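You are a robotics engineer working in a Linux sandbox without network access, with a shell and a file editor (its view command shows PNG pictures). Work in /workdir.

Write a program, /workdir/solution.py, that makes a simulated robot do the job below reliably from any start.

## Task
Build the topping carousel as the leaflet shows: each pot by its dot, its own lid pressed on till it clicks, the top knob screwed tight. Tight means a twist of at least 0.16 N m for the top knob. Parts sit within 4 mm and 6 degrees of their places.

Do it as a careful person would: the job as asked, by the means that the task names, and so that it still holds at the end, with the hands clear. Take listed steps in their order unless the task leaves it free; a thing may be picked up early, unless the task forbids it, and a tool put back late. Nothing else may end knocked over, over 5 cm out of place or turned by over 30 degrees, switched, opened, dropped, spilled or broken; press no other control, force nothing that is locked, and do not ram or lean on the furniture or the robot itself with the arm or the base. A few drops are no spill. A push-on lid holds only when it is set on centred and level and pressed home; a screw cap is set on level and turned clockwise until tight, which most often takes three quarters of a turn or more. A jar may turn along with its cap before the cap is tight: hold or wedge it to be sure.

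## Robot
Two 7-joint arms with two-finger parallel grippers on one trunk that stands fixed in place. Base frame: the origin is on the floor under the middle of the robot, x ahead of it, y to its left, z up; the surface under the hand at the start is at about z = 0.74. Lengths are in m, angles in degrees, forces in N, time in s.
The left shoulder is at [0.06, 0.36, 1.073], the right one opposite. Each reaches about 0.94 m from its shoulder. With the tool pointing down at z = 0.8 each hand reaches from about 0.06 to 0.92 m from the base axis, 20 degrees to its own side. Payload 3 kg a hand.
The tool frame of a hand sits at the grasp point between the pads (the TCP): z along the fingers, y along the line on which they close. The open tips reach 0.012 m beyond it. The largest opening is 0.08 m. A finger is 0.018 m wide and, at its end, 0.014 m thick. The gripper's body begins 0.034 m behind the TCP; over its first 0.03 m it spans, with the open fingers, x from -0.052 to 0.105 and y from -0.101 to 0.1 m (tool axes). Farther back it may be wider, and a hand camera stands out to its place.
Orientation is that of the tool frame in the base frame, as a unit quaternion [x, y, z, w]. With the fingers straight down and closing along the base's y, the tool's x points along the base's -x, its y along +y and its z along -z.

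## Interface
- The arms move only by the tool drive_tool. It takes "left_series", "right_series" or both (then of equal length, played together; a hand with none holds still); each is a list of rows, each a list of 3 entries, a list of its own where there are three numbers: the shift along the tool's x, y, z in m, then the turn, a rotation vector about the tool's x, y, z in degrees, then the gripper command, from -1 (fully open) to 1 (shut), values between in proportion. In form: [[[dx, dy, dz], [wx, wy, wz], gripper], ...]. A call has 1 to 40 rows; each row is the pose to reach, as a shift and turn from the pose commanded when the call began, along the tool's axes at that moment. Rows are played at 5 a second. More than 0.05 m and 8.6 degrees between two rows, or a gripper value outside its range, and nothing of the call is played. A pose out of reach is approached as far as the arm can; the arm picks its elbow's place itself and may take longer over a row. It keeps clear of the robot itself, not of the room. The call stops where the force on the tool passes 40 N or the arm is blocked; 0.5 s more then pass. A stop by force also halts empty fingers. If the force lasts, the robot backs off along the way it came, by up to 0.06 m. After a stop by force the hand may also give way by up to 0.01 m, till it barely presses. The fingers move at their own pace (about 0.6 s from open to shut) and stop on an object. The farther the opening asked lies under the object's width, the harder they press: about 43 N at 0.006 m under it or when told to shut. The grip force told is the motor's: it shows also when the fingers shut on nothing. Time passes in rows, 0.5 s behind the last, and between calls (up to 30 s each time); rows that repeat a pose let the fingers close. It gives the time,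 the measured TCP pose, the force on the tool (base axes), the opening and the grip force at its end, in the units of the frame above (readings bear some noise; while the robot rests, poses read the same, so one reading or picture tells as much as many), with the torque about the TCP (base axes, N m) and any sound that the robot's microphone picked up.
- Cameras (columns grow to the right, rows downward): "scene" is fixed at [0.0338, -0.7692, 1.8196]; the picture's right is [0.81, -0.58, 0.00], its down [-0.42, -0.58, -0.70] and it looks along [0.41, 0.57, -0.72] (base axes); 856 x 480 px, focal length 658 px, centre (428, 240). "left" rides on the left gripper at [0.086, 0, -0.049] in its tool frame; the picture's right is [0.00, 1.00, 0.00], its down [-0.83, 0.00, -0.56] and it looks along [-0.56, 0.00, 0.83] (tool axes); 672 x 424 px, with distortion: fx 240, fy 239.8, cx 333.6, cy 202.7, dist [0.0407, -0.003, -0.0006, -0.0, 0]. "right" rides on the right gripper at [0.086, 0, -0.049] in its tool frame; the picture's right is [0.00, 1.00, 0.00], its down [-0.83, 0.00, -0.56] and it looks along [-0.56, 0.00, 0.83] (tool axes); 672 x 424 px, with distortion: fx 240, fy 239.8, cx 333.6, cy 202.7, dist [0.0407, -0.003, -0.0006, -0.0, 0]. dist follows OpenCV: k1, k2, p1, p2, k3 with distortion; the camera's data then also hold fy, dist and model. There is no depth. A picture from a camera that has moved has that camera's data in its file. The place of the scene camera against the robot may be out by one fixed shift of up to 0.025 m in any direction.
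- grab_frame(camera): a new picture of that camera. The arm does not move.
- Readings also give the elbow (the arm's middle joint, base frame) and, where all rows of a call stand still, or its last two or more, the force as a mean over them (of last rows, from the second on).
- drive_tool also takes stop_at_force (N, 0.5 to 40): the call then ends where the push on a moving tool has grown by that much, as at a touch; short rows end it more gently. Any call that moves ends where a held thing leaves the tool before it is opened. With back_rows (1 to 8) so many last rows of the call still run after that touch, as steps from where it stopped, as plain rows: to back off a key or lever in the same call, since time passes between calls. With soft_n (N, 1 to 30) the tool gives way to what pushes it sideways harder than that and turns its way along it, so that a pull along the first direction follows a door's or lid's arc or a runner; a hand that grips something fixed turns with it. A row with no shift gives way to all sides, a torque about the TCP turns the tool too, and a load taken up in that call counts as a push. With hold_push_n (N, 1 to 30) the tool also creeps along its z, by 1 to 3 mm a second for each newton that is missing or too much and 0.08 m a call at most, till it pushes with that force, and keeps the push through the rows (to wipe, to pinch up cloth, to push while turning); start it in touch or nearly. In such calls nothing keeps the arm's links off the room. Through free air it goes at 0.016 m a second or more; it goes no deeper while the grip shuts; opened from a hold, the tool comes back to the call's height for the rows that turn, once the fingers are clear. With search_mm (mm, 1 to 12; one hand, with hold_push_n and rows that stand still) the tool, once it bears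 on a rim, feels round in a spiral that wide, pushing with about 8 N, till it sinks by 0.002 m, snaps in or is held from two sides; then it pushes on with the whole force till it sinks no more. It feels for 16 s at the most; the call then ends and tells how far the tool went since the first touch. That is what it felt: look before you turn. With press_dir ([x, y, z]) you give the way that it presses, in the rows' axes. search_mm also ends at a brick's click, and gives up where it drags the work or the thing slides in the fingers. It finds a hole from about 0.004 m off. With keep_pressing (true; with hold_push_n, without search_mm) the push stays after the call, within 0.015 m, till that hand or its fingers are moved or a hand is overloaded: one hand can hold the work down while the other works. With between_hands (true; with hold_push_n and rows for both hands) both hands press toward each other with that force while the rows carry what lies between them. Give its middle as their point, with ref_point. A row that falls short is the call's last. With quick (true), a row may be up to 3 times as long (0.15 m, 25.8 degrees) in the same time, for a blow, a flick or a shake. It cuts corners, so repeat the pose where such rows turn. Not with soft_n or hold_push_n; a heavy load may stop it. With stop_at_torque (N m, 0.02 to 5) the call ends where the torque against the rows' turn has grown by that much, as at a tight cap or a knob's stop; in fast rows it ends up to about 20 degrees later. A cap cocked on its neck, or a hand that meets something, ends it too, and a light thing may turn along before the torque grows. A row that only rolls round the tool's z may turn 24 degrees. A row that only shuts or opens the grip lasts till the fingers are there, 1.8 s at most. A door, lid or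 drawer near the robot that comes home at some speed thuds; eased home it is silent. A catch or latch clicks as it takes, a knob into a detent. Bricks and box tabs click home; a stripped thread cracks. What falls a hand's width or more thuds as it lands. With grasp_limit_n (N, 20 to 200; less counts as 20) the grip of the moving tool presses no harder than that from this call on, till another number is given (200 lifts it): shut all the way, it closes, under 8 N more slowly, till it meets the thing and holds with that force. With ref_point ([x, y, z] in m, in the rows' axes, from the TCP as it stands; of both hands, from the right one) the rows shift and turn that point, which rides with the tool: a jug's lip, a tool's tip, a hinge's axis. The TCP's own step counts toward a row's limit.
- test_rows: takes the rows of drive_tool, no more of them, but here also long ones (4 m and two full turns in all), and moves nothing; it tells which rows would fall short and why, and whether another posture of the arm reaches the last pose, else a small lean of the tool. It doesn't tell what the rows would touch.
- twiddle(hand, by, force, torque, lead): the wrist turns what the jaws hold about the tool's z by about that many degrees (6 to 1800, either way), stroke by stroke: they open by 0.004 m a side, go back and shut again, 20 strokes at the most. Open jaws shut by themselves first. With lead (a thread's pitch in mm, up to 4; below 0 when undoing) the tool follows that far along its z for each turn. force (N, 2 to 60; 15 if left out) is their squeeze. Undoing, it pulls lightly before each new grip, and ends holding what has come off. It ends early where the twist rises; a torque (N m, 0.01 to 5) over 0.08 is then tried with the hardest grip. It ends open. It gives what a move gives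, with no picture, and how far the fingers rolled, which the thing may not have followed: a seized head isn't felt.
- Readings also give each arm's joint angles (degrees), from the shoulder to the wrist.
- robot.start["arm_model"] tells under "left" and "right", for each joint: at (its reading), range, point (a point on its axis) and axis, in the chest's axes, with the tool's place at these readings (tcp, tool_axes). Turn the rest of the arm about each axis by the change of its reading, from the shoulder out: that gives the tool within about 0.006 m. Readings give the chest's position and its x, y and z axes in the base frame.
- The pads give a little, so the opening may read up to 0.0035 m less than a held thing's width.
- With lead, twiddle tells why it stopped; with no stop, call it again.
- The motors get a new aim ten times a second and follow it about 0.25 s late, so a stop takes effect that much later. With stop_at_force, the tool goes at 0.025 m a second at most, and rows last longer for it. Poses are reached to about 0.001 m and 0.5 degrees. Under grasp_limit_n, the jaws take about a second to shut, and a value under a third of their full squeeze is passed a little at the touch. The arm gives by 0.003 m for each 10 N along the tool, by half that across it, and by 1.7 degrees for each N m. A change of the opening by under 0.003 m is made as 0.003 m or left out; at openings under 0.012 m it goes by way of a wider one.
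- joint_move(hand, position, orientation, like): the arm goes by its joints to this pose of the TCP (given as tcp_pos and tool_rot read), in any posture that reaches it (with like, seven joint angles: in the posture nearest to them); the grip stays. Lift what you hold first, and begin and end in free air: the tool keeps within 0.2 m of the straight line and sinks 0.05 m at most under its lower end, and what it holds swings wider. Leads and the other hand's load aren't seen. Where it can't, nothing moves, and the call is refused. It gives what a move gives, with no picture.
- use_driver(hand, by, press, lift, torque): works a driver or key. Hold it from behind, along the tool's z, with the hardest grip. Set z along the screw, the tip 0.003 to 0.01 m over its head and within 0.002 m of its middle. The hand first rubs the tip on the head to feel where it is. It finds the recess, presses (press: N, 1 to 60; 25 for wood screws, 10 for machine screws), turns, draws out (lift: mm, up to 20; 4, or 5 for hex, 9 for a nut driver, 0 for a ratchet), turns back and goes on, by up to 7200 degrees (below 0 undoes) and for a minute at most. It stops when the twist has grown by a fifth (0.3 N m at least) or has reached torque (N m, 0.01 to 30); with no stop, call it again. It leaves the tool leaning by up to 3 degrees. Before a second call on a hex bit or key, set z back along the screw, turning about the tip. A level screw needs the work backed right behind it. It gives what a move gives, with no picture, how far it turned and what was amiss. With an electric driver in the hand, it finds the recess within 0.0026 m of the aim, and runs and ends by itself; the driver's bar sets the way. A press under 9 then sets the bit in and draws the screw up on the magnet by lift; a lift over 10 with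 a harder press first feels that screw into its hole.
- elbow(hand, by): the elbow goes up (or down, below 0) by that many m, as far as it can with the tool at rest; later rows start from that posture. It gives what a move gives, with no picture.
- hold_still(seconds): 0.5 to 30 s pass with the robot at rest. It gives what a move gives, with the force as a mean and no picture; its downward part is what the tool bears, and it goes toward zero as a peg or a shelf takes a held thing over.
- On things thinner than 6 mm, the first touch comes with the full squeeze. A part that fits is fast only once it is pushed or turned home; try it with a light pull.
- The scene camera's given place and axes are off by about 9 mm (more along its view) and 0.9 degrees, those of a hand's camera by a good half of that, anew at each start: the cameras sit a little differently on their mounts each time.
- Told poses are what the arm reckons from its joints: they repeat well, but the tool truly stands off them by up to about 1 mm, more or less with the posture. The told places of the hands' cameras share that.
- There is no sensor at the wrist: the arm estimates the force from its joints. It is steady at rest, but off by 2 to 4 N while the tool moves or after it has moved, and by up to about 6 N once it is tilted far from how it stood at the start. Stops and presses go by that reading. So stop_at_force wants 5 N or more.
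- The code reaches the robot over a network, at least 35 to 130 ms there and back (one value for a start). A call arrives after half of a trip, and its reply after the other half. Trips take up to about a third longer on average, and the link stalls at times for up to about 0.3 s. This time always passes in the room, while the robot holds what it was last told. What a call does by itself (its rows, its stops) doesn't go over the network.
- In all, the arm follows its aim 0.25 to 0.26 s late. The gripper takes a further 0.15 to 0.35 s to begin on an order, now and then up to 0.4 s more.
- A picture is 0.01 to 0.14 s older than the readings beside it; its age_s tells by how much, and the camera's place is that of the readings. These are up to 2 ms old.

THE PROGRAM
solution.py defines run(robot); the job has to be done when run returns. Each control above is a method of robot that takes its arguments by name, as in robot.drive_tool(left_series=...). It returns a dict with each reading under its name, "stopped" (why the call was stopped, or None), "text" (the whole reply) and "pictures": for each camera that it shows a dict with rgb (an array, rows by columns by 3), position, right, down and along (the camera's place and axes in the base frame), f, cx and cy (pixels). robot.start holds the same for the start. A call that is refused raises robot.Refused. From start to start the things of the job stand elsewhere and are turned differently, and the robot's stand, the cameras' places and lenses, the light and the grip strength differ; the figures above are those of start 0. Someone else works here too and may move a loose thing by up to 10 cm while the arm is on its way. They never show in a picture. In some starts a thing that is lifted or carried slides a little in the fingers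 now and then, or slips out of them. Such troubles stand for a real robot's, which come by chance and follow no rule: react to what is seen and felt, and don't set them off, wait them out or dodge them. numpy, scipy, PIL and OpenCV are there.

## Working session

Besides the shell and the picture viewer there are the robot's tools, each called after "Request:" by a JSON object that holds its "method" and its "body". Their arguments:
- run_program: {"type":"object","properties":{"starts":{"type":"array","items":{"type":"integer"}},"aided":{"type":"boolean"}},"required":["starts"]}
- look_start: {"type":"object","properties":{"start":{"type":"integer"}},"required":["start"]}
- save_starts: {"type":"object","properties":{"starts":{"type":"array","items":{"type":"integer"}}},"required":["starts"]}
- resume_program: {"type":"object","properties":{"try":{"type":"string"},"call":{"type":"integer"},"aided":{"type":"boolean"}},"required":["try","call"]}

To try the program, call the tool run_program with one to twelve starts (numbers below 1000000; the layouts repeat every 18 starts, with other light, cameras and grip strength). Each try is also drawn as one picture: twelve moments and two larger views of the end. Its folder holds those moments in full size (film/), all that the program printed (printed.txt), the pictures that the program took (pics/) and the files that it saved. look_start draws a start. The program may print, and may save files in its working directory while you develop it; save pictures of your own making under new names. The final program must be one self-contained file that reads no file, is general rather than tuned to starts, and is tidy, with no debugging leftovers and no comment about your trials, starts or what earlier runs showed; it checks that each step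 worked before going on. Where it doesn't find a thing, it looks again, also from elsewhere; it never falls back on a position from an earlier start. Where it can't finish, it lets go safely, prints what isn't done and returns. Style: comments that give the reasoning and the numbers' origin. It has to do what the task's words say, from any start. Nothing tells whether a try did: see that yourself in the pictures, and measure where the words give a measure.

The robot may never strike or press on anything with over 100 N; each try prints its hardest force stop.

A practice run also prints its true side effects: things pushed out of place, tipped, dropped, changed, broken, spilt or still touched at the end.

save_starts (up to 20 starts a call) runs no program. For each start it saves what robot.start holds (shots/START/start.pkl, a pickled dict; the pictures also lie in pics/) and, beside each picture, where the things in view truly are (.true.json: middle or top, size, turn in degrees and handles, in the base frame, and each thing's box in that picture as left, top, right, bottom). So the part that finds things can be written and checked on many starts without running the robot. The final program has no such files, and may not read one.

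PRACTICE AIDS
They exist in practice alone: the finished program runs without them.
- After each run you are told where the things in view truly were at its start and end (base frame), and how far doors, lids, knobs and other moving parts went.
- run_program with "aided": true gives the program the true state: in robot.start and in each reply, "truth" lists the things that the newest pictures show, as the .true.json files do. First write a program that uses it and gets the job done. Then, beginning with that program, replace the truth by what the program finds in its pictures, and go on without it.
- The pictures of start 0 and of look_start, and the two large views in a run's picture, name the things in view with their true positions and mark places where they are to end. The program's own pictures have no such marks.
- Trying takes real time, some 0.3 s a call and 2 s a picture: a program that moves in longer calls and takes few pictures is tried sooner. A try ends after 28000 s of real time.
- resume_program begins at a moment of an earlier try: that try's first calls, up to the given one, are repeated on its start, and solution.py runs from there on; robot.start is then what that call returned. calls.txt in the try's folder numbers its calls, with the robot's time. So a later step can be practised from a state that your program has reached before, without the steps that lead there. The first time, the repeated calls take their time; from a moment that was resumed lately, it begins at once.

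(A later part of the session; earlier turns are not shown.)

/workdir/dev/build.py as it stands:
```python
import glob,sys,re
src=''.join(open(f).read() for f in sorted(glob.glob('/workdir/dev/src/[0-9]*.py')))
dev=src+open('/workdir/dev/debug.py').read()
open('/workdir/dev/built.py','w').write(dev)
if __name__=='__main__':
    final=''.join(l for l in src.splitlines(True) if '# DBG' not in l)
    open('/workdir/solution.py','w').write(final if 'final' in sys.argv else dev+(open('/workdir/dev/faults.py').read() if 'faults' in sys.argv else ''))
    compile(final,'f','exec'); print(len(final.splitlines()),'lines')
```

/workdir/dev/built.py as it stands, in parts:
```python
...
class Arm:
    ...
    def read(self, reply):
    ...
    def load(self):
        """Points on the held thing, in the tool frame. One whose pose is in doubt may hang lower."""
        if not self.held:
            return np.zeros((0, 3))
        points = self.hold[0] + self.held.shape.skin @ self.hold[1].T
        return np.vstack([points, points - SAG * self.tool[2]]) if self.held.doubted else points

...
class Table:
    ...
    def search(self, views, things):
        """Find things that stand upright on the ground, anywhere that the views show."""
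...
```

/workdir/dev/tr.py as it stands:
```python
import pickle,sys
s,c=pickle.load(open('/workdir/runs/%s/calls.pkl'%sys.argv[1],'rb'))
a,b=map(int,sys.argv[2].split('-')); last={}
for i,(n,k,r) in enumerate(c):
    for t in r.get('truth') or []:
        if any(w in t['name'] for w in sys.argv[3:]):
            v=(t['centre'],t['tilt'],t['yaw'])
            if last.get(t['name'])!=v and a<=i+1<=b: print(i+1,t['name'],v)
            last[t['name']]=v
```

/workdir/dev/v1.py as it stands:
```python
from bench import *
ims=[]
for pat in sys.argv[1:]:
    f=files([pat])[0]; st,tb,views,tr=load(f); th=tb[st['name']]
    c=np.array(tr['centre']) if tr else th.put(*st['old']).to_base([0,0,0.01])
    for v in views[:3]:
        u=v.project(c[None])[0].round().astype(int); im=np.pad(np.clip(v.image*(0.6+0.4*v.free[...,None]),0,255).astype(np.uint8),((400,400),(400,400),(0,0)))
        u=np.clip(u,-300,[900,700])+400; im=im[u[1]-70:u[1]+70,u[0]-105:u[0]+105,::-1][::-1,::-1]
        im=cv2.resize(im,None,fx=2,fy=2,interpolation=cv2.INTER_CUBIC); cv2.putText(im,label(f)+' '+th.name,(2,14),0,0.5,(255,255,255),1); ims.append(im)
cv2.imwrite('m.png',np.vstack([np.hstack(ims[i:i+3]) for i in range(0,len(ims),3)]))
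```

```bash
cd /workdir/runs; grep -n -B22 -A45 "TROUBLE green lid" 031_start39/notes.txt | cut -c1-220 | grep -v "trial\|route"; for d in 031_*; do echo $d; grep " dots " $d/notes.txt | awk '$6>$4+0.7' ; grep twiddle $d/notes.txt | cut -c1-210| tail -2; done
```

```text
549-219  477.4     mv l goal [0.33 0.47 1.15] 0/0 err [ 0.9  0.2 -0.5] F [-0.1  1.   0.9] w 0.0706 j [-62 -58  28 148  24  87 -48]  
550-220  479.3 straighten left [-22.8, -50.1, 0.6, 149.6, 0.3, 80.2, -22.4]
552-221  485.0     mv r goal [ 0.6701 -0.3188  0.8654] 123/-14 err [ 0.6 -0.4 -0.5] F [ 2.1  0.1 -3.2] w 0.0706 j [ -5  26  10 117 -32  34 -93]  
553-222  486.4     mv r goal [ 0.6863 -0.3078  0.8369] 130/-15 err [-0.4 -1.5 -0.5] F [ 1.1 -1.  -1.4] w 0.0706 j [ -4  31  10 114 -35  31 -96]  
554-223  486.4 confirm green lid [ 0.6854 -0.3067  0.7428] [-0.9  1.1 -1.2] yaw 0.0 tilt 0.0 e 0.67 c 0.82
555-223  486.4 face green lid eye 0.91 match 0.01
556-224  489.6     mv r goal [ 0.6854 -0.3067  0.781 ] 130/-15 err [ 0.3 -0.4 -0.3] F [-0.2  1.4  0.2] w 0.0706 j [ -2  38   7 112 -39  26 -92] stop_at_f=7 
557-225  489.6 confirm green lid [ 0.6853 -0.3066  0.7436] [-0.1  0.  -0.4] yaw 0.0 tilt 0.0 e 0.65 c 0.87
558-226  491.3     mv r goal [ 0.6853 -0.3066  0.7619] 130/-15 err [ 0.1 -1.  -0.4] F [ 1.5  0.1 -0.9] w 0.0706 j [ -1  41   6 111 -40  25 -91] stop_at_f=7 
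559-227  493.1     mv r goal [ 0.6853 -0.3068  0.7619] 130/-15 err [-0.  -0.8 -0.5] F [ 1.6  0.1 -0.9] w 0.0546 j [ -1  41   6 111 -40  25 -91]  
561-228  500.3     mv r goal [0.7001 0.1811 0.8759] 210/-15 err [ 0.3 -0.8 -1.1] F [ 2.   1.7 -1.4] w 0.0546 j [  25   67   31   51  -38   54 -156]  
562-229  500.3 in hand green lid [ 0.1  0.4 -1.3] lean 0.6 e 0.54
563-229  500.3 confirm turntable [0.6233 0.1401 0.776 ] [ 0.2 -0.   0. ] yaw 88.4 tilt 0.0 e 0.54 c 0.64
564-229  500.3 dots 0 212 0.5
565-229  500.3 confirm green pot [0.7013 0.1819 0.7812] [1.7 0.9 0.7] yaw -1.8 tilt 0.0 e 0.50 c 0.88
566-230  502.2     mv r goal [0.7018 0.1827 0.8509] 210/-15 err [ 0.9 -0.8 -1.6] F [ 3.1  1.7 -0.8] w 0.0546 j [  26   71   31   48  -38   54 -156] stop_at_f=7 
567-231  505.8     mv r goal [0.702  0.1826 0.8282] 210/-15 err [1.5 0.4 6.1] F [2.4 0.  0.4] w 0.0546 j [  27   73   30   46  -38   53 -157] stop_at_f=6 stopped in row 15 (right hand): touch
568-232  510.1     mv r goal [0.702  0.1826 0.8162] 210/-15 err [ 2.6  1.3 14.9] F [-0.9 -1.9 21.2] w 0.0546 j [  27   73   30   46  -38   52 -157] stop_at_f=22 
569-233  512.6     mv r goal [0.7046 0.1839 0.8122] 210/-15 err [ 0.4  1.1 19.1] F [-1.1 -3.   2.6] w 0.0542 j [  27   73   30   46  -38   52 -157] stop_at_f=10.8 stopped in row 10 (right hand): touch
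570:233  512.6 TROUBLE green lid it did not click
571-234  513.8     mv r goal [0.7046 0.1839 0.8779] 210/-15 err [ 0.4  0.  -2.4] F [ 2.8  0.4 -2.5] w 0.0542 j [  26   68   31   50  -37   54 -156]  
573-235  521.4     mv r goal [ 0.6848 -0.307   0.7769] 130/-15 err [ 0.2  2.1 -8.3] F [ 1.1  1.2 -2.3] w 0.0542 j [ -1  40   6 112 -40  24 -91]  
574-236  522.7     mv r goal [ 0.6848 -0.307   0.7609] 130/-15 err [1.  1.6 5.5] F [ 0.3  1.8 -2. ] w 0.0542 j [ -1  40   6 111 -40  24 -90] stop_at_f=6 stopped in row 4 (right hand): touch
575-237  524.1     mv r goal [ 0.685  -0.3055  0.7664] 130/-15 err [ 0.8 -0.  -0. ] F [ 0.2  1.7 -2.1] w 0.0702 j [ -1  40   6 111 -40  24 -90]  
576-238  525.4     mv r goal [ 0.6851 -0.3055  0.8414] 130/-15 err [-0.3 -1.3  0.1] F [ 1.3 -0.1 -1.4] w 0.0702 j [ -4  30  10 115 -35  30 -96]  
577-239  525.4 confirm green lid [ 0.6847 -0.3028  0.7428] [-0.5  2.  -1.2] yaw -0.2 tilt 0.0 e 0.68 c 0.84
578-240  526.7     mv r goal [ 0.685  -0.3057  0.8414] 130/-15 err [-0.2 -1.  -0. ] F [ 1.3 -0.2 -1.5] w 0.08 j [ -4  30  10 115 -35  30 -96]  
579-241  528.5     mv r goal [ 0.685  -0.3058  0.96  ] 130/-15 err [-0.7 -1.6  0.4] F [ 1.2 -0.8 -2.5] w 0.08 j [  -8   18   15  115  -26   42 -105]  
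580-241  528.5 ===== foot find
581-241  528.5 find foot
583-242  534.0     mv r goal [ 0.3461 -0.5389  1.15  ] -13/-1 err [-1.1 -2.6 -2.3] F [ 3.1  0.8 -3.8] w 0.08 j [-33 -40   1 144   1  77 -20]  
584-243  535.4     mv r goal [ 0.33 -0.55  1.15] -20/0 err [1.1 0.3 0.5] F [ 2.2 -0.4 -3.2] w 0.08 j [-36 -42   0 145   1  77 -16]  
586-244  539.6     mv l goal [0.5645 0.1316 1.0076] 9/-10 err [0.7 0.4 0.1] F [-0.3  0.8  1.7] w 0.08 j [-10  11  34 114  -1  65  34]  
588-246  544.1     mv l goal [0.6179 0.1782 1.0119] -81/-15 err [0.8 0.3 0.1] F [-1.5  0.   1.9] w 0.08 j [-15  18  40 107 -26  70 -45]  
590-248  548.7     mv l goal [0.6614 0.1455 1.0119] -171/-15 err [0.9 1.  0.6] F [-2.2  1.   0.6] w 0.08 j [ -29   21   53  113  -35   46 -128]  
591-249  548.7 confirm turntable [0.6227 0.1404 0.776 ] [-0.6  0.3 -0. ] yaw 88.0 tilt 0.0 e 0.64 c 0.89
592-249  548.7 dots 15.5 0 15.5
593-249  548.7 ===== green lid 
594-249  548.7 grip green lid (5.28, 'right', 110.0, -15.0, 0.0, 210.0)
596-250  555.0     mv l goal [0.383  0.4181 1.1334] -27/-2 err [-0.   0.3 -0.4] F [ 0.9 -0.4  1.3] w 0.08 j [-49 -49  31 146  21  81 -59]  
597-251  556.9     mv l goal [0.33 0.47 1.15] 0/0 err [ 0.2 -0.2 -0.9] F [-0.6  0.1  2.5] w 0.08 j [-58 -56  25 149  21  86 -45]  
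598-252  558.7 straighten left [-22.7, -49.9, 0.3, 149.5, 0.4, 80.5, -22.6]
600-253  565.0     mv r goal [ 0.6847 -0.3028  0.8369] 110/-15 err [0.9 1.6 1.6] F [ 3.3  0.4 -0.9] w 0.0698 j [ -5  33  13 110 -35  39 -76]  
601-254  565.0 confirm green lid [ 0.6846 -0.3024  0.7421] [-0.1  0.4 -1.9] yaw -0.2 tilt 0.0 e 0.70 c 0.88
602-254  565.0 face green lid eye 0.92 match 0.04
603-255  568.3     mv r goal [ 0.6846 -0.3024  0.781 ] 110/-15 err [0.6 1.5 0.7] F [ 2.9 -1.1 -2.7] w 0.0698 j [ -4  40  11 108 -39  35 -72] stop_at_f=7 
604-256  568.3 confirm green lid [ 0.6847 -0.303   0.7434] [ 0.2 -0.6 -0.6] yaw -0.2 tilt 0.0 e 0.67 c 0.88
605-257  570.0     mv r goal [ 0.6847 -0.303   0.7619] 110/-15 err [1.  1.2 1.2] F [ 3.   0.  -1.2] w 0.0698 j [ -4  42  10 107 -40  34 -71] stop_at_f=7 
606-258  571.7     mv r goal [ 0.6849 -0.3028  0.7621] 110/-15 err [0.7 0.9 0.8] F [ 3.1 -0.1 -1.3] w 0.0546 j [ -4  42  10 107 -40  34 -71]  
608-259  581.6     mv r goal [0.7002 0.1813 0.8781] 210/-15 err [-0.6  0.4  1.4] F [ 2.1 -0.4 -2.3] w 0.0546 j [  24   67   34   52  -40   55 -155]  
609-260  582.3     mv r goal [0.7002 0.1813 0.8781] 210/-15 err [-0.8  0.5  1.1] F [ 1.7 -0.2 -2.3] w 0.0546 j [  24   67   34   52  -40   55 -155]  
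610-261  582.3 in hand green lid [-0.2  0.  -1. ] lean 1.7 e 0.54
611-261  582.3 confirm turntable [0.6225 0.1402 0.776 ] [-0.2 -0.3 -0. ] yaw 88.0 tilt 0.0 e 0.52 c 0.65
612-261  582.3 dots 0.3 0 0.3
613-261  582.3 confirm green pot [0.6991 0.1813 0.7806] [-1.7 -0.1 -0.6] yaw -2.2 tilt 0.0 e 0.59 c 0.85
614-262  584.5     mv r goal [0.6981 0.1808 0.8515] 210/-15 err [-0.3  0.8  1.1] F [ 2.1 -0.2 -2. ] w 0.0546 j [  24   69   33   52  -41   53 -154] stop_at_f=7 
615-263  588.6     mv r goal [0.6981 0.181  0.8288] 210/-15 err [0.  1.  4.3] F [2.2 0.1 1.1] w 0.0546 j [  25   71   32   50  -41   52 -154] stop_at_f=6 stopped in row 16 (right hand): touch
031_start39
 28   53.2 dots 0 60 7.3
358  959.4 twiddle [0.6233 0.1412 0.9213] 0.0484 2 the twist at the wrist rose to the torque asked for None [0.09, -0.22, -0.13] : 2|stopped: the twist at the wrist rose to the torque asked for
360  975.3 twiddle [0.6231 0.1412 0.9223] 0.0484 27 the twist at the wrist rose to the torque asked for None [0.14, -0.15, -0.16] : 2|stopped: the twist at the wrist rose to the torque asked for
031_start40
 28   54.6 dots 0 60 6.3
349  993.5 twiddle [ 0.6309 -0.0018  0.9226] 0.049 21 the twist at the wrist rose to the torque asked for None [0.08, 0.03, -0.23] : 2|stopped: the twist at the wrist rose to the torque asked for
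351 1008.5 twiddle [ 0.631  -0.0014  0.9218] 0.0483 22 the twist at the wrist rose to the torque asked for None [0.02, -0.03, -0.02] : 2|stopped: the twist at the wrist rose to the torque asked for
031_start41
 28   53.5 dots 0 60 14.9
357 1031.6 twiddle [0.6136 0.3231 0.922 ] 0.048 2 the twist at the wrist rose to the torque asked for None [0.12, -0.19, -0.02] : 2|stopped: the twist at the wrist rose to the torque asked for
359 1045.9 twiddle [0.6136 0.3229 0.922 ] 0.0484 1 the twist at the wrist rose to the torque asked for None [0.07, -0.06, 0.07] : 2|stopped: the twist at the wrist rose to the torque asked for
031_start42
 27   53.0 dots 0.6 60 6
333  915.7 twiddle [0.6687 0.2748 0.9222] 0.0483 17 the twist at the wrist rose to the torque asked for None [0.12, 0.21, -0.18] : 2|stopped: the twist at the wrist rose to the torque asked for
335  929.9 twiddle [0.6688 0.2745 0.9224] 0.0483 17 the twist at the wrist rose to the torque asked for None [0.1, 0.1, -0.34] : 2|stopped: the twist at the wrist rose to the torque asked for
031_start43
 27   52.9 dots 0 60 13.4
344  987.5 twiddle [0.5993 0.3321 0.9219] 0.0491 1 the twist at the wrist rose to the torque asked for None [0.06, -0.06, 0.08] : 2|stopped: the twist at the wrist rose to the torque asked for
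346 1000.6 twiddle [0.5994 0.3321 0.922 ] 0.0484 1 the twist at the wrist rose to the torque asked for None [0.12, -0.15, 0.07] : 2|stopped: the twist at the wrist rose to the torque asked for
031_start44
 27   53.7 dots 0 60 9.9
342  967.4 twiddle [0.6819 0.3017 0.9213] 0.0483 1 the twist at the wrist rose to the torque asked for None [-0.12, 0.19, 0.01] : 2|stopped: the twist at the wrist rose to the torque asked for
344  981.6 twiddle [0.682  0.302  0.9216] 0.0483 1 the twist at the wrist rose to the torque asked for None [-0.09, 0.16, 0.04] : 2|stopped: the twist at the wrist rose to the torque asked for
```

```bash
cd /workdir; cp -r dev/src dev/src_v5; sed -i 's/^SEED, COUNT = .*/SEED, COUNT = 2, 3/' dev/faults.py; python3 dev/build.py faults
```

```text
1901 lines
```

Request:
{"method": "run_program", "body": {"starts": [45,46,47,48], "aided": true}}

```text
start 45: the program ran to its end; ended at 1114 s after 403 calls; force stops 0; side effects: none; picture: runs/032_start45/film.png
truly, at the start (base frame, m): marble foot middle [0.619, 0.252, 0.829], turned -90.0 degrees; bearing ring middle [0.766, 0.648, 0.75], turned -90.0 degrees; turntable middle [0.606, 0.508, 0.764], turned -90.0 degrees; salsa pot middle [0.603, -0.044, 0.765], turned -90.0 degrees; sour cream pot middle [0.685, 0.038, 0.765], turned -90.0 degrees; guacamole pot middle [0.521, 0.038, 0.765], turned -90.0 degrees; cheese dip pot middle [0.685, -0.044, 0.765], turned -90.0 degrees; pickled onion pot middle [0.603, 0.038, 0.765], turned -90.0 degrees; sweet corn pot middle [0.521, -0.044, 0.765], turned -90.0 degrees; spacer column middle [0.502, 0.705, 0.77], turned -61.0 degrees; bottle tier middle [0.773, 0.49, 0.759], turned -90.0 degrees; red sauce bottle middle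 [0.756, 0.007, 0.789], turned 22.0 degrees; green sauce bottle middle [0.88, -0.051, 0.785], turned 60.0 degrees; red lid middle [0.66, -0.32, 0.747], turned -135.0 degrees; white lid middle [0.603, -0.126, 0.751], turned -90.0 degrees; green lid middle [0.768, -0.206, 0.751], turned 3.0 degrees
truly, at the end (base frame, m): turntable middle [0.619, 0.252, 0.796], turned -95.0 degrees; sour cream pot middle [0.69, 0.203, 0.802], turned -144.0 degrees; guacamole pot middle [0.696, 0.289, 0.802], turned -94.0 degrees; cheese dip pot middle [0.625, 0.338, 0.802], turned 137.0 degrees; pickled onion pot middle [0.548, 0.301, 0.802], turned -95.0 degrees; sweet corn pot middle [0.541, 0.215, 0.802], turned -35.0 degrees; bottle tier middle [0.619, 0.252, 0.89], turned -94.0 degrees; red sauce bottle middle [0.622, 0.306, 0.925], turned -19.0 degrees; green sauce bottle middle [0.614, 0.197, 0.925], turned -111.0 degrees; white lid middle [0.69, 0.203, 0.82], turned -91.0 degrees; green lid middle [0.696, 0.289, 0.82], turned 121.0 degrees; orange lid middle [0.625, 0.338, 0.82], turned -42.0 degrees; purple lid middle [0.548, 0.301, 0.82], turned -142.0 degrees; yellow lid middle [0.541, 0.215, 0.82], turned -102.0 degrees; top knob middle [0.619, 0.252, 0.921], turned -20.0 degrees
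drops ['purple lid', 'red bottle', 'green bottle']
purple lid: it slipped out of the fingers
green bottle: it slipped out of the fingers
red bottle: it slipped out of the fingers
The carousel is built.

start 46: the program ran to its end; ended at 1417 s after 460 calls; force stops 0; side effects: none; picture: runs/032_start46/film.png
truly, at the start (base frame, m): marble foot middle [0.644, 0.281, 0.829], turned -107.0 degrees; bearing ring middle [0.715, 0.816, 0.746], turned 51.0 degrees; turntable middle [0.654, 0.547, 0.764], turned -90.0 degrees; salsa pot middle [0.661, 0.009, 0.765], turned -89.0 degrees; sour cream pot middle [0.754, 0.101, 0.765], turned -137.0 degrees; guacamole pot middle [0.35, 0.158, 0.761], turned 105.0 degrees; cheese dip pot middle [0.743, 0.01, 0.765], turned -89.0 degrees; pickled onion pot middle [0.66, 0.091, 0.765], turned -89.0 degrees; sweet corn pot middle [0.579, 0.008, 0.765], turned -89.0 degrees; spacer column middle [0.814, 0.778, 0.77], turned 143.0 degrees; bottle tier middle [0.821, 0.529, 0.759], turned -90.0 degrees; red sauce bottle middle [0.599, 0.087, 0.789], turned -1.0 degrees; green sauce bottle middle [0.587, -0.154, 0.789], turned 149.0 degrees; red lid middle [0.551, -0.296, 0.747], turned 118.0 degrees; white lid middle [0.661, -0.073, 0.751], turned -89.0 degrees; green lid middle [0.744, -0.154, 0.751], turned -89.0 degrees
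truly, at the end (base frame, m): marble foot middle [0.644, 0.281, 0.829], turned -107.0 degrees; turntable middle [0.644, 0.281, 0.796], turned -94.0 degrees; salsa pot middle [0.637, 0.193, 0.802], turned -93.0 degrees; sour cream pot middle [0.715, 0.233, 0.802], turned 151.0 degrees; guacamole pot middle [0.721, 0.319, 0.802], turned 104.0 degrees; cheese dip pot middle [0.65, 0.368, 0.802], turned -62.0 degrees; pickled onion pot middle [0.572, 0.328, 0.802], turned -93.0 degrees; spacer column middle [0.644, 0.281, 0.846], turned 143.0 degrees; bottle tier middle [0.644, 0.281, 0.89], turned -94.0 degrees; red sauce bottle middle [0.599, 0.087, 0.789], turned -1.0 degrees; green sauce bottle middle [0.587, -0.154, 0.789], turned 149.0 degrees; red lid middle [0.637, 0.193, 0.82], turned 116.0 degrees; white lid middle [0.715, 0.233, 0.82], turned -87.0 degrees; green lid middle [0.721, 0.319, 0.82], turned -88.0 degrees; orange lid middle [0.65, 0.368, 0.82], turned -134.0 degrees; purple lid middle [0.572, 0.328, 0.82], turned -91.0 degrees
drops ['white pot', 'knob', 'yellow pot']
yellow pot: it slipped out of the fingers
white pot: it slipped out of the fingers
orange lid: something has been moved
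knob: it slipped out of the fingers
knob: no hand could get at it
knob: no hand could get at it
knob: no hand could get at it
knob: no hand could get at it
knob: no hand could get at it
knob: no hand could get at it
knob: no hand could get at it
knob: no hand could get at it
knob: no hand could get at it
knob: no hand could get at it
knob: no hand could get at it
Not done: knob, green bottle, red bottle

start 47: the program ran to its end; ended at 930 s after 384 calls; force stops 0; side effects: none; picture: runs/032_start47/film.png
truly, at the start (base frame, m): marble foot middle [0.661, 0.179, 0.829], turned 125.0 degrees; bearing ring middle [0.55, 0.691, 0.746], turned -165.0 degrees; turntable middle [0.606, 0.458, 0.764], turned -90.0 degrees; salsa pot middle [0.603, -0.094, 0.765], turned -90.0 degrees; sour cream pot middle [0.71, -0.021, 0.765], turned 115.0 degrees; guacamole pot middle [0.393, 0.013, 0.761], turned 4.0 degrees; cheese dip pot middle [0.685, -0.094, 0.765], turned -90.0 degrees; pickled onion pot middle [0.603, -0.012, 0.765], turned -90.0 degrees; sweet corn pot middle [0.521, -0.094, 0.765], turned -90.0 degrees; spacer column middle [0.736, 0.721, 0.77], turned 151.0 degrees; bottle tier middle [0.773, 0.44, 0.759], turned -90.0 degrees; red sauce bottle middle [0.772, -0.252, 0.789], turned -176.0 degrees; green sauce bottle middle [0.913, -0.091, 0.785], turned -47.0 degrees; red lid middle [0.51, -0.356, 0.747], turned -81.0 degrees; white lid middle [0.603, -0.176, 0.751], turned -90.0 degrees; green lid middle [0.693, -0.261, 0.751], turned 59.0 degrees
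truly, at the end (base frame, m): marble foot middle [0.661, 0.179, 0.829], turned 125.0 degrees; turntable middle [0.661, 0.179, 0.796], turned -97.0 degrees; salsa pot middle [0.651, 0.093, 0.802], turned -93.0 degrees; sour cream pot middle [0.73, 0.127, 0.802], turned 109.0 degrees; guacamole pot middle [0.742, 0.213, 0.802], turned -1.0 degrees; cheese dip pot middle [0.671, 0.265, 0.802], turned -65.0 degrees; pickled onion pot middle [0.592, 0.232, 0.802], turned -98.0 degrees; sweet corn pot middle [0.582, 0.145, 0.802], turned -37.0 degrees; spacer column middle [0.736, 0.721, 0.77], turned 151.0 degrees; bottle tier middle [0.773, 0.44, 0.759], turned -90.0 degrees; red sauce bottle middle [0.772, -0.252, 0.789], turned -176.0 degrees; green sauce bottle middle [0.913, -0.091, 0.785], turned -47.0 degrees; red lid middle [0.51, -0.356, 0.747], turned -81.0 degrees; white lid middle [0.716, 0.06, 0.747], turned 47.0 degrees; green lid middle [0.742, 0.213, 0.82], turned 88.0 degrees; orange lid middle [0.671, 0.265, 0.82], turned -45.0 degrees
drops ['white lid', 'red pot', 'red bottle']
red pot: it slipped out of the fingers
white lid: it slipped out of the fingers
white lid: no hand could get at it
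white lid: no hand could get at it
white lid: no hand could get at it
white lid: no hand could get at it
white lid: no hand could get at it
white lid: no hand could get at it
white lid: no hand could get at it
white lid: no hand could get at it
white lid: no hand could get at it
white lid: no hand could get at it
white lid: no hand could get at it
Not done: white lid, red lid, spacer, tier, knob, green bottle, red bottle

start 48: the program ran to its end; ended at 1452 s after 470 calls; force stops 0; side effects: none; picture: runs/032_start48/film.png
truly, at the start (base frame, m): marble foot middle [0.587, 0.178, 0.829], turned 41.0 degrees; bearing ring middle [0.766, 0.598, 0.75], turned -90.0 degrees; turntable middle [0.606, 0.458, 0.764], turned -90.0 degrees; salsa pot middle [0.603, -0.094, 0.765], turned -90.0 degrees; sour cream pot middle [0.683, -0.003, 0.765], turned 94.0 degrees; guacamole pot middle [0.384, 0.034, 0.761], turned -133.0 degrees; cheese dip pot middle [0.685, -0.094, 0.765], turned -90.0 degrees; pickled onion pot middle [0.603, -0.012, 0.765], turned -90.0 degrees; sweet corn pot middle [0.521, -0.094, 0.765], turned -90.0 degrees; spacer column middle [0.564, 0.678, 0.77], turned -155.0 degrees; bottle tier middle [0.773, 0.44, 0.759], turned -90.0 degrees; red sauce bottle middle [0.75, 0.009, 0.789], turned -167.0 degrees; green sauce bottle middle [0.891, -0.058, 0.785], turned -25.0 degrees; red lid middle [0.437, -0.268, 0.747], turned 44.0 degrees; white lid middle [0.603, -0.176, 0.751], turned -90.0 degrees; green lid middle [0.778, -0.377, 0.747], turned 139.0 degrees
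truly, at the end (base frame, m): turntable middle [0.587, 0.178, 0.796], turned -92.0 degrees; salsa pot middle [0.584, 0.092, 0.802], turned -86.0 degrees; sour cream pot middle [0.66, 0.133, 0.802], turned -157.0 degrees; guacamole pot middle [0.664, 0.22, 0.802], turned -135.0 degrees; cheese dip pot middle [0.589, 0.264, 0.802], turned 129.0 degrees; pickled onion pot middle [0.514, 0.223, 0.802], turned -90.0 degrees; sweet corn pot middle [0.51, 0.137, 0.802], turned -53.0 degrees; spacer column middle [0.587, 0.178, 0.846], turned -155.0 degrees; bottle tier middle [0.587, 0.178, 0.891], turned -91.0 degrees; red sauce bottle middle [0.771, 0.299, 0.758], turned 120.0 degrees; green sauce bottle middle [0.585, 0.121, 0.924], turned 35.0 degrees; red lid middle [0.584, 0.092, 0.82], turned 75.0 degrees; white lid middle [0.66, 0.133, 0.82], turned -88.0 degrees; green lid middle [0.664, 0.22, 0.82], turned -170.0 degrees; orange lid middle [0.589, 0.264, 0.82], turned -37.0 degrees; purple lid middle [0.514, 0.223, 0.82], turned -88.0 degrees
drops ['red bottle', 'red pot', 'yellow pot']
yellow pot: it slipped out of the fingers
red pot: it slipped out of the fingers
red bottle: it slipped out of the fingers
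red bottle: no hand could get at it
red bottle: no hand could get at it
red bottle: no hand could get at it
red bottle: no hand could get at it
red bottle: no hand could get at it
red bottle: no hand could get at it
red bottle: no hand could get at it
red bottle: no hand could get at it
red bottle: no hand could get at it
red bottle: no hand could get at it
red bottle: no hand could get at it
Not done: red bottle
```

```bash
cd /workdir/dev; ls ../runs/032_start4[678]/ep*|xargs -n12 | cut -c1-250 | head; for d in 46 47 48; do grep -n "DROP\|fallen\|SEATED.*bottle\|  at " ../runs/032_start$d/notes.txt | cut -c1-160 | head -16; done
```

```text
../runs/032_start46/ep_086.pkl ../runs/032_start46/ep_156.pkl ../runs/032_start46/ep_229.pkl ../runs/032_start46/ep_358.pkl ../runs/032_start46/ep_367.pkl ../runs/032_start46/ep_376.pkl ../runs/032_start46/ep_385.pkl ../runs/032_start46/ep_394.pkl ..
../runs/032_start46/ep_439.pkl ../runs/032_start46/ep_448.pkl ../runs/032_start46/ep_457.pkl ../runs/032_start47/ep_151.pkl ../runs/032_start47/ep_172.pkl ../runs/032_start47/ep_283.pkl ../runs/032_start47/ep_292.pkl ../runs/032_start47/ep_301.pkl ..
../runs/032_start47/ep_346.pkl ../runs/032_start47/ep_355.pkl ../runs/032_start47/ep_364.pkl ../runs/032_start47/ep_373.pkl ../runs/032_start47/ep_382.pkl ../runs/032_start48/ep_096.pkl ../runs/032_start48/ep_183.pkl ../runs/032_start48/ep_368.pkl ..
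../runs/032_start48/ep_413.pkl ../runs/032_start48/ep_422.pkl ../runs/032_start48/ep_431.pkl ../runs/032_start48/ep_440.pkl ../runs/032_start48/ep_449.pkl ../runs/032_start48/ep_458.pkl ../runs/032_start48/ep_467.pkl
317: 75  179.7 DROP yellow pot 10 29
318: 76  184.3    at [0.5149 0.0558 0.8139] None
354: 86  204.7 fallen yellow pot [0.5108 0.0437 0.7406] [0. 0. 1.] tilt 0 m 0.221
455:145  341.1 DROP white pot 7 13
456:146  344.1    at [0.717  0.2348 0.8586] None
494:156  364.5 fallen white pot [0.7295 0.2078 0.7897] [ 0. -0.  1.] tilt 0 m 0.233
640:229  545.3 fallen orange lid [ 0.5891 -0.0236  0.7426] [0. 0. 1.] tilt 0 m 0.308
840:347  833.7 DROP knob 17 25
841:348  839.4    at [0.647  0.3011 0.9575] None
932:358  863.4 fallen knob [0.6711 0.275  0.8318] [-0.2945  0.9402 -0.1712] tilt 100 m 0.064
1024:367  908.3 fallen knob [0.6669 0.2701 0.8312] [-0.0718  0.9883 -0.1347] tilt 98 m 0.084
1116:376  957.3 fallen knob [0.6647 0.269  0.8275] [-0.0203  0.9904 -0.1371] tilt 98 m 0.073
1208:385 1005.8 fallen knob [0.6669 0.2983 0.8336] [ 0.0651 -0.9979 -0.006 ] tilt 90 m 0.063
1300:394 1047.8 fallen knob [0.6701 0.3026 0.8263] [ 0.0808 -0.9912  0.1052] tilt 84 m 0.048
1392:403 1092.6 fallen knob [0.6641 0.3002 0.8078] [ 0.0619 -0.99    0.1267] tilt 83 m 0.045
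1484:412 1137.2 fallen knob [0.6662 0.2844 0.8045] [-0.3755  0.0767  0.9236] tilt 23 m 0.048
427:139  303.6 DROP red pot 5 14
428:140  306.3    at [0.6472 0.0477 0.8379] None
468:151  330.9 fallen red pot [0.6408 0.0033 0.7663] [ 0.0122 -0.9889  0.1483] tilt 81 m 0.160
518:172  395.0 fallen red pot [0.3799 0.0854 0.7413] [0. 0. 1.] tilt 0 m 0.219
690:272  633.8 DROP white lid 15 20
691:273  638.8    at [0.7295 0.1259 0.8739] None
727:283  659.6 fallen white lid [0.7161 0.0593 0.7407] [ 0. -0.  1.] tilt 0 m 0.208
767:292  681.9 fallen white lid [0.7159 0.0589 0.74  ] [ 0. -0.  1.] tilt 0 m 0.222
806:301  704.5 fallen white lid [0.716  0.059  0.7405] [0. 0. 1.] tilt 0 m 0.221
846:310  728.4 fallen white lid [0.7162 0.0589 0.7401] [0. 0. 1.] tilt 0 m 0.212
886:319  751.4 fallen white lid [0.7162 0.0589 0.7401] [0. 0. 1.] tilt 0 m 0.210
925:328  774.4 fallen white lid [0.7161 0.0588 0.7397] [0. 0. 1.] tilt 0 m 0.213
964:337  799.3 fallen white lid [0.7161 0.059  0.7402] [0. 0. 1.] tilt 0 m 0.218
1003:346  823.3 fallen white lid [0.7162 0.0591 0.7402] [0. 0. 1.] tilt 0 m 0.211
1042:355  848.5 fallen white lid [0.716  0.0589 0.7402] [0. 0. 1.] tilt 0 m 0.230
1082:364  872.8 fallen white lid [0.7161 0.059  0.7401] [ 0. -0.  1.] tilt 0 m 0.233
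335: 85  205.7 DROP yellow pot 8 17
336: 86  209.7    at [0.4816 0.1015 0.8498] None
374: 96  228.2 fallen yellow pot [0.4576 0.0642 0.74  ] [0. 0. 1.] tilt 0 m 0.241
503:172  409.6 DROP red pot 10 14
504:173  413.2    at [0.5847 0.0913 0.8597] None
540:183  437.2 fallen red pot [0.5849 0.0912 0.7772] [0. 0. 1.] tilt 0 m 0.207
818:348 1017.3 SEATED green bottle [-0.5 -1.9  3.4] tilt 3.6 turn 0.0
832:356 1041.1 DROP red bottle 13 23
833:357 1045.7    at [0.6621 0.2327 0.9869] None
870:368 1068.8 fallen red bottle [0.7313 0.2765 0.76  ] [ 0.8707  0.4902 -0.0399] tilt 92 m 0.209
871:368 1068.8 SEATED red bottle [ 143.8   43.9 -118.5] tilt 92.3 turn 0.0
909:377 1098.6 fallen red bottle [0.7311 0.2764 0.761 ] [ 0.8686  0.4935 -0.0454] tilt 93 m 0.217
910:377 1098.6 SEATED red bottle [ 143.8   43.9 -117.5] tilt 92.6 turn 0.0
948:386 1132.6 fallen red bottle [0.7312 0.2763 0.7606] [ 0.8698  0.4913 -0.0456] tilt 93 m 0.217
949:386 1132.6 SEATED red bottle [ 143.9   44.  -117.9] tilt 92.6 turn 0.0
987:395 1162.8 fallen red bottle [0.731  0.2763 0.7605] [ 0.8705  0.4897 -0.0501] tilt 93 m 0.214
```

```bash
cd /workdir/dev; python3 v1.py 032_start46/ep_358 032_start47/ep_283 032_start48/ep_368; sed -n 800,822p ../runs/032_start48/notes.txt | cut -c1-230; python3 tr.py 032_start48 335-360 "green sauce" tier
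```

```text
337  995.4 confirm green bottle [ 0.8895 -0.0572  0.7403] [ 0.8  0.  -0.1] yaw -0.0 tilt 0.0 e 0.53 c 0.73
338  998.5     mv r goal [ 0.8895 -0.0572  0.8524] 20/30 err [ 0.6  0.  -0.1] F [ 1.1 -0.7  0.8] w 0.0364 j [ 13  72  14  46 -19  32   7] stop_at_f=7 
339  998.5 confirm green bottle [ 0.8906 -0.0566  0.7399] [ 1.1  0.6 -0.4] yaw -0.0 tilt 0.0 e 0.60 c 0.60
340 1000.7     mv r goal [ 0.8906 -0.0566  0.8249] 20/30 err [ 0.2 -0.3 -0.6] F [ 1.4 -0.5  1.1] w 0.0364 j [ 14  77  14  41 -18  32   6] stop_at_f=7 
341 1002.5     mv r goal [ 0.8906 -0.0567  0.8248] 20/30 err [ 0.2 -0.2 -0.4] F [ 1.2 -0.2  1.1] w 0.0204 j [ 14  77  14  41 -18  32   6]  
341 1002.5 route right cost 2.62 top 1.009 low 0.838 aside 0.08 n 18
342 1008.4     mv r goal [0.5844 0.1242 1.0085] 80/30 err [-1.1 -1.1 -0.6] F [ 1.7  0.5 -0.4] w 0.0204 j [-12  39  59 105 -23  31 -29]  
343 1008.4 in hand green bottle [0.8 0.  0.8] lean -1.4 e 0.62
343 1008.4 confirm turntable [0.5866 0.1772 0.776 ] [ 0.6 -0.7 -0. ] yaw 88.0 tilt 0.0 e 0.60 c 0.84
343 1008.4 dots 2.2 0 2.2
343 1008.4 confirm tier [0.5867 0.1777 0.8755] [-0.4  0.9  0.4] yaw 87.9 tilt 0.0 e 0.63 c 0.00
344 1010.7     mv r goal [0.5844 0.1236 0.9811] 80/30 err [ 0.3 -0.9 -0.4] F [ 0.5 -0.3 -0.2] w 0.0204 j [-10  41  56 105 -24  28 -29] stop_at_f=7 
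345 1014.4     mv r goal [0.5844 0.1234 0.9581] 80/30 err [-0.2 -0.2  5.1] F [-0.1 -0.4  2.6] w 0.0204 j [ -9  42  55 106 -25  26 -29] stop_at_f=6 stopped in row 15 (right hand): touch
346 1016.0     mv r goal [0.5844 0.1234 0.9632] 80/30 err [-0.1 -0.1  0.1] F [ 0.6 -1.   1.9] w 0.0364 j [ -9  42  55 106 -25  27 -29]  
347 1017.3     mv r goal [0.5844 0.1234 1.0382] 80/30 err [-0.4 -0.5  0.4] F [ 1.  -1.6  0.7] w 0.0364 j [-13  37  61 104 -20  34 -30]  
348 1017.3 confirm turntable [0.5863 0.1771 0.776 ] [-0.3 -0.1 -0. ] yaw 88.2 tilt 0.0 e 0.54 c 0.79
348 1017.3 dots 1.5 0 1.5
348 1017.3 confirm green bottle [0.5842 0.1217 0.8819] [-0.5 -1.9  3.4] yaw 60.0 tilt 3.6 e 0.52 c 0.78
348 1017.3 SEATED green bottle [-0.5 -1.9  3.4] tilt 3.6 turn 0.0
348 1017.3 ===== red bottle 
348 1017.3 grip red bottle (0.3, 'left', -90.0, 0.0, 0.0, -90.0)
348 1017.3 route right cost 1.36 top 1.150 low 1.044 aside 0.00 n 19
349 1023.3     mv r goal [ 0.33 -0.55  1.15] -20/0 err [-0.6 -0.5 -1.4] F [ 1.5 -1.7 -0.4] w 0.0364 j [-144   71  135  141  -42   99   30]  
341 green sauce bottle ([0.891, -0.057, 0.785], 0, -25.0)
342 green sauce bottle ([0.584, 0.122, 0.968], 1, 35.0)
344 green sauce bottle ([0.585, 0.122, 0.941], 1, 35.0)
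345 bottle tier ([0.587, 0.178, 0.891], 3, -91.0)
345 green sauce bottle ([0.585, 0.123, 0.924], 1, 35.0)
346 bottle tier ([0.587, 0.178, 0.891], 3, -92.0)
346 green sauce bottle ([0.585, 0.121, 0.923], 3, 35.0)
357 bottle tier ([0.587, 0.178, 0.891], 3, -91.0)
357 green sauce bottle ([0.585, 0.121, 0.924], 3, 35.0)
```

View /workdir/dev/m.png

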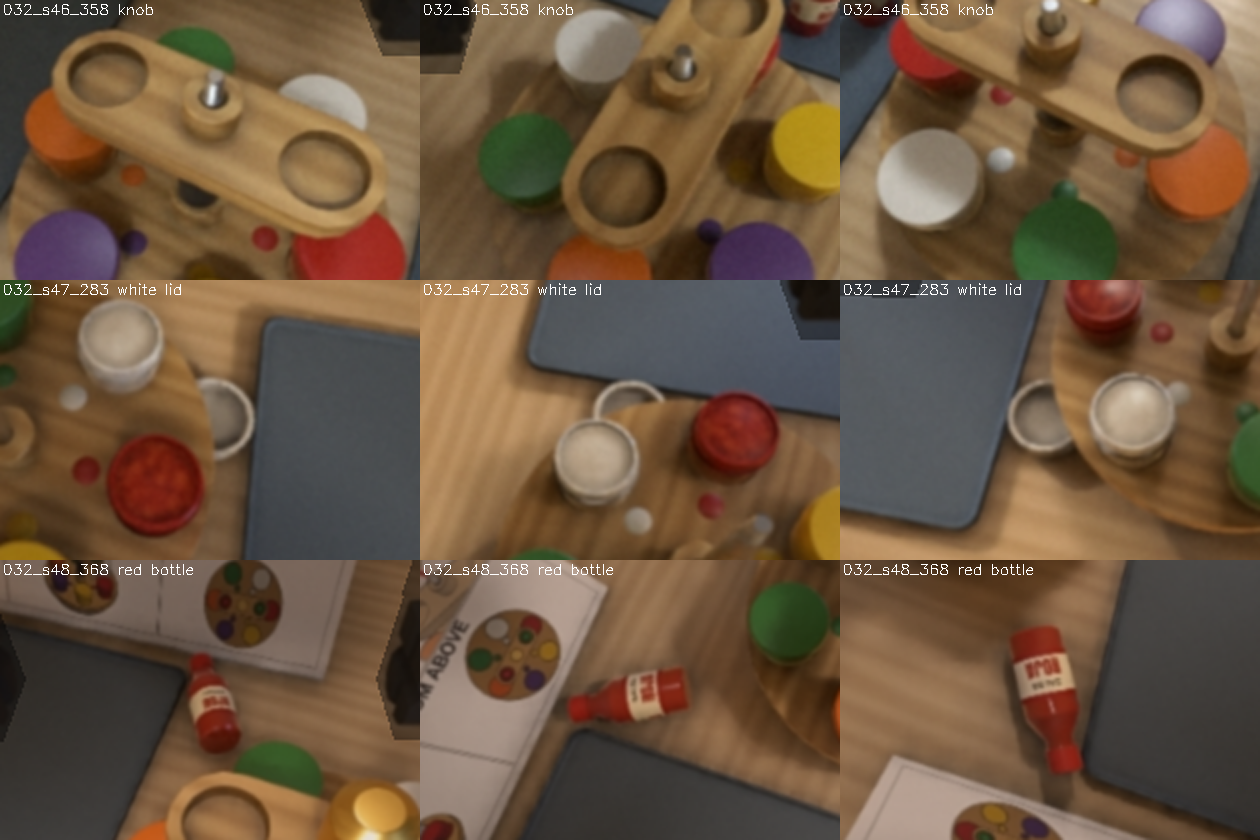

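```bash
cd /workdir/dev; cat > sl.py <<'EOF'
import glob,re,numpy as np,sys
n=0;tot=0
for d in sorted(glob.glob('/workdir/runs/0*')):
    if d.split('/')[-1][:3] < (sys.argv[1] if len(sys.argv)>1 else '018'): continue
    try: L=open(d+'/notes.txt').read().split('\n')
    except: continue
    tot+=1; foot=None
    for i,l in enumerate(L):
        m=re.search(r'found foot \[([^\]]*)\]',l)
        if m: foot=np.array(m[1].split(),float)
        m=re.search(r'TROUBLE (.*) it slipped',l)
        if m and not any('DROP' in x for x in L[i-5:i]):
            name=m[1]; mv=[x for x in L[:i] if ' mv ' in x]
            g=re.search(r'goal \[([^\]]*)\].*err \[([^\]]*)\]',mv[-1]); p=np.array(g[1].split(),float)+np.array(g[2].split(),float)/1000
            g0=re.search(r'goal \[([^\]]*)\]',mv[-2]); p0=np.array(g0[1].split(),float)
            row=re.search(r'row (\d+)',mv[-1])
            f=next((x for x in L[i:] if 'fallen '+name in x),None)
            s=''
            if f:
                q=np.array(re.search(r'\[([^\]]*)\]',f)[1].split(),float); s='lands r %.3f z %.3f %s'%(np.hypot(*(q-foot)[:2]),q[2],re.search(r'tilt \d+',f)[0])
            n+=1; print(d[-11:],'%-12s'%name,'from r %.2f'%np.hypot(*(p0-foot)[:2]),'noticed r %.2f z %.3f'%(np.hypot(*(p-foot)[:2]),p[2]),'row',row and row[1],s)
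print(n,tot)
EOF
python3 sl.py
```

```text
/019_start8 ring         from r 0.56 noticed r 0.47 z 0.807 row 7 lands r 0.505 z 0.739 tilt 0
/021_start0 green pot    from r 0.22 noticed r 0.14 z 0.839 row 12 lands r 0.182 z 0.745 tilt 0
021_start13 red lid      from r 0.58 noticed r 0.44 z 0.779 row 9 lands r 0.479 z 0.739 tilt 0
021_start13 knob         from r 0.57 noticed r 0.46 z 0.781 row 15 lands r 0.474 z 0.740 tilt 0
/021_start7 white pot    from r 0.21 noticed r 0.16 z 0.837 row 9 lands r 0.174 z 0.750 tilt 26
/021_start8 purple pot   from r 0.20 noticed r 0.17 z 0.821 row 8 lands r 0.175 z 0.739 tilt 0
/021_start8 orange lid   from r 0.38 noticed r 0.27 z 0.773 row 14 lands r 0.273 z 0.739 tilt 0
/021_start8 knob         from r 0.52 noticed r 0.48 z 0.783 row 8 lands r 0.498 z 0.740 tilt 0
/023_start2 orange lid   from r 0.36 noticed r 0.23 z 0.770 row 18 lands r 0.261 z 0.740 tilt 0
/023_start2 spacer       from r 0.34 noticed r 0.20 z 0.843 row 9 lands r 0.240 z 0.740 tilt 0
/023_start4 ring         from r 0.54 noticed r 0.44 z 0.777 row 11 lands r 0.485 z 0.739 tilt 0
/023_start4 turntable    from r 0.25 noticed r 0.23 z 0.856 row 4 lands r 0.246 z 0.744 tilt 0
024_start15 orange pot   from r 0.27 noticed r 0.19 z 0.827 row 7 lands r 0.229 z 0.744 tilt 0
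024_start15 yellow lid   from r 0.43 noticed r 0.22 z 0.777 row 24 lands r 0.242 z 0.744 tilt 0
024_start15 tier         from r 0.28 noticed r 0.24 z 0.812 row 4 lands r 0.278 z 0.744 tilt 0
027_start21 turntable    from r 0.27 noticed r 0.19 z 0.916 row 7 lands r 0.221 z 0.747 tilt 0
027_start21 red lid      from r 0.45 noticed r 0.39 z 0.774 row 9 lands r 0.418 z 0.742 tilt 0
029_start30 green lid    from r 0.58 noticed r 0.27 z 0.788 row 17 lands r 0.334 z 0.743 tilt 0
029_start32 white pot    from r 0.25 noticed r 0.12 z 0.849 row 9 lands r 0.160 z 0.740 tilt 0
030_start35 ring         from r 0.01 noticed r 0.01 z 0.825 row 4 lands r 0.007 z 0.763 tilt 8
030_start36 ring         from r 0.44 noticed r 0.32 z 0.774 row 23 lands r 0.349 z 0.740 tilt 7
030_start36 purple pot   from r 0.22 noticed r 0.09 z 0.860 row 27 lands r 0.088 z 0.777 tilt 3
030_start36 green pot    from r 0.22 noticed r 0.23 z 0.799 row 7 lands r 0.191 z 0.742 tilt 0
030_start36 yellow lid   from r 0.44 noticed r 0.21 z 0.787 row 14 lands r 0.263 z 0.743 tilt 0
030_start36 yellow lid   from r 0.26 noticed r 0.22 z 0.802 row 6 lands r 0.244 z 0.744 tilt 0
031_start40 green pot    from r 0.20 noticed r 0.10 z 0.838 row 14 lands r 0.207 z 0.766 tilt 87
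031_start40 tier         from r 0.31 noticed r 0.27 z 0.791 row 4 lands r 0.307 z 0.744 tilt 0
031_start41 orange pot   from r 0.28 noticed r 0.26 z 0.836 row 6 lands r 0.273 z 0.744 tilt 0
031_start41 orange pot   from r 0.27 noticed r 0.27 z 0.836 row 4 lands r 0.278 z 0.744 tilt 0
031_start41 spacer       from r 0.53 noticed r 0.16 z 0.886 row 19 lands r 0.194 z 0.744 tilt 0
30 67
```

```bash
cd /workdir/dev; cat p.py; python3 p.py 032_start46:350-358
```

```text
# p.py RUN:call,call ...  pictures taken at or after those calls
from lib import *
ims=[]
for a in sys.argv[1:]:
    d,cs=a.split(':'); R=Replay('/workdir/runs/'+d)
    for c in cs.split(','):
        lo,hi=(c.split('-')+[c])[:2]
        for i in [i for i in R.pic if int(lo)<=i+1<=int(hi)]:
            im=cv2.imread(R.pic[i])[::-1,::-1].copy(); cv2.putText(im,f'{d} {i+1}',(4,16),0,0.55,(0,255,255),1); ims.append(im)
while len(ims)%3: ims.append(ims[0]*0)
cv2.imwrite('m.png',np.vstack([np.hstack(ims[i:i+3]) for i in range(0,len(ims),3)])); print(len(ims))
3
```

View /workdir/dev/m.png

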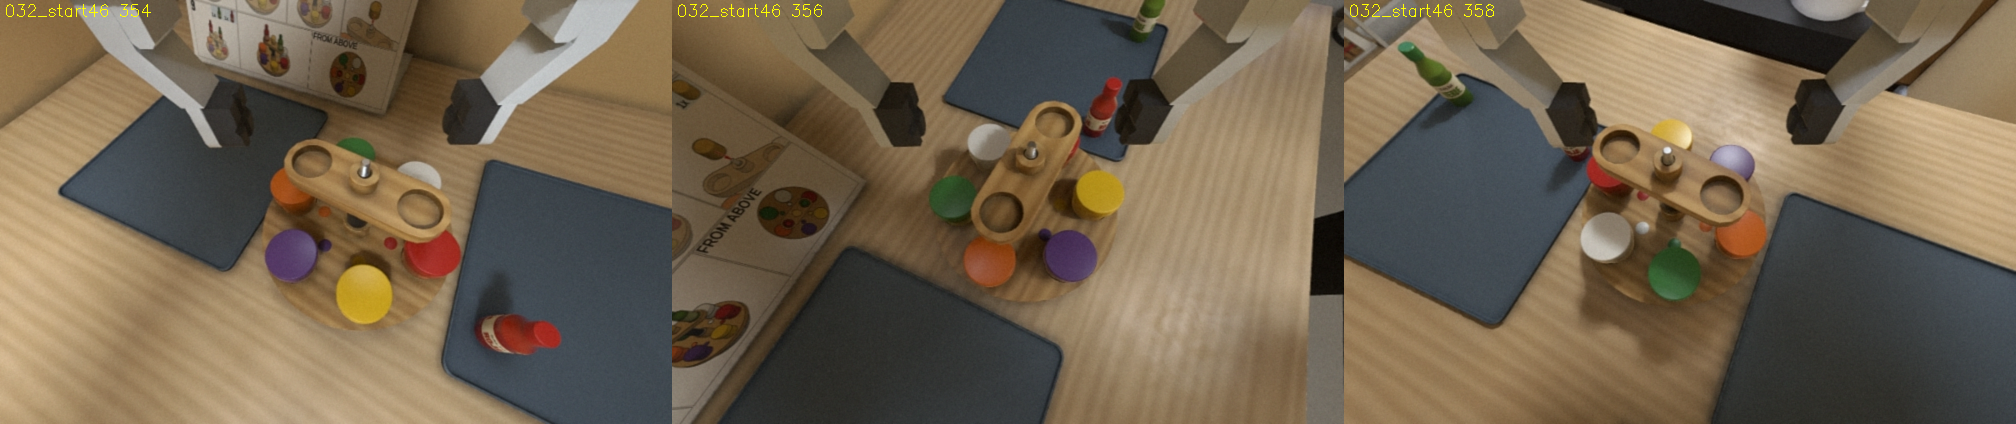

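```bash
cd /workdir/runs/032_start46; ls . film; python3 -c "
import pickle
s,c=pickle.load(open('calls.pkl','rb'))
for i,x in enumerate(c):
    for t in x[2].get('truth') or []:
        if 'knob' in t['name'] and i>330: print(i,t['centre'],t['tilt'])
    if x[2].get('heard') and i>330: print(i,x[2]['heard'])
"; python3 -c "
import cv2; im=cv2.imread('film.png'); print(im.shape); h=im.shape[0]; cv2.imwrite('/workdir/dev/m.png',im[int(h*0.55):])"
```

```text
.:
calls.pkl
calls.txt
ep_086.pkl
ep_156.pkl
ep_229.pkl
ep_358.pkl
ep_367.pkl
ep_376.pkl
ep_385.pkl
ep_394.pkl
ep_403.pkl
ep_412.pkl
ep_421.pkl
ep_430.pkl
ep_439.pkl
ep_448.pkl
ep_457.pkl
film
film.png
notes.txt
pics
printed.txt
solution.py
table.pkl

film:
00_0s.png
01_46s.png
02_109s.png
03_138s.png
04_222s.png
05_312s.png
06_434s.png
07_609s.png
08_854s.png
09_1001s.png
10_1217s.png
11_1417s.png
(1000, 1280, 3)
```

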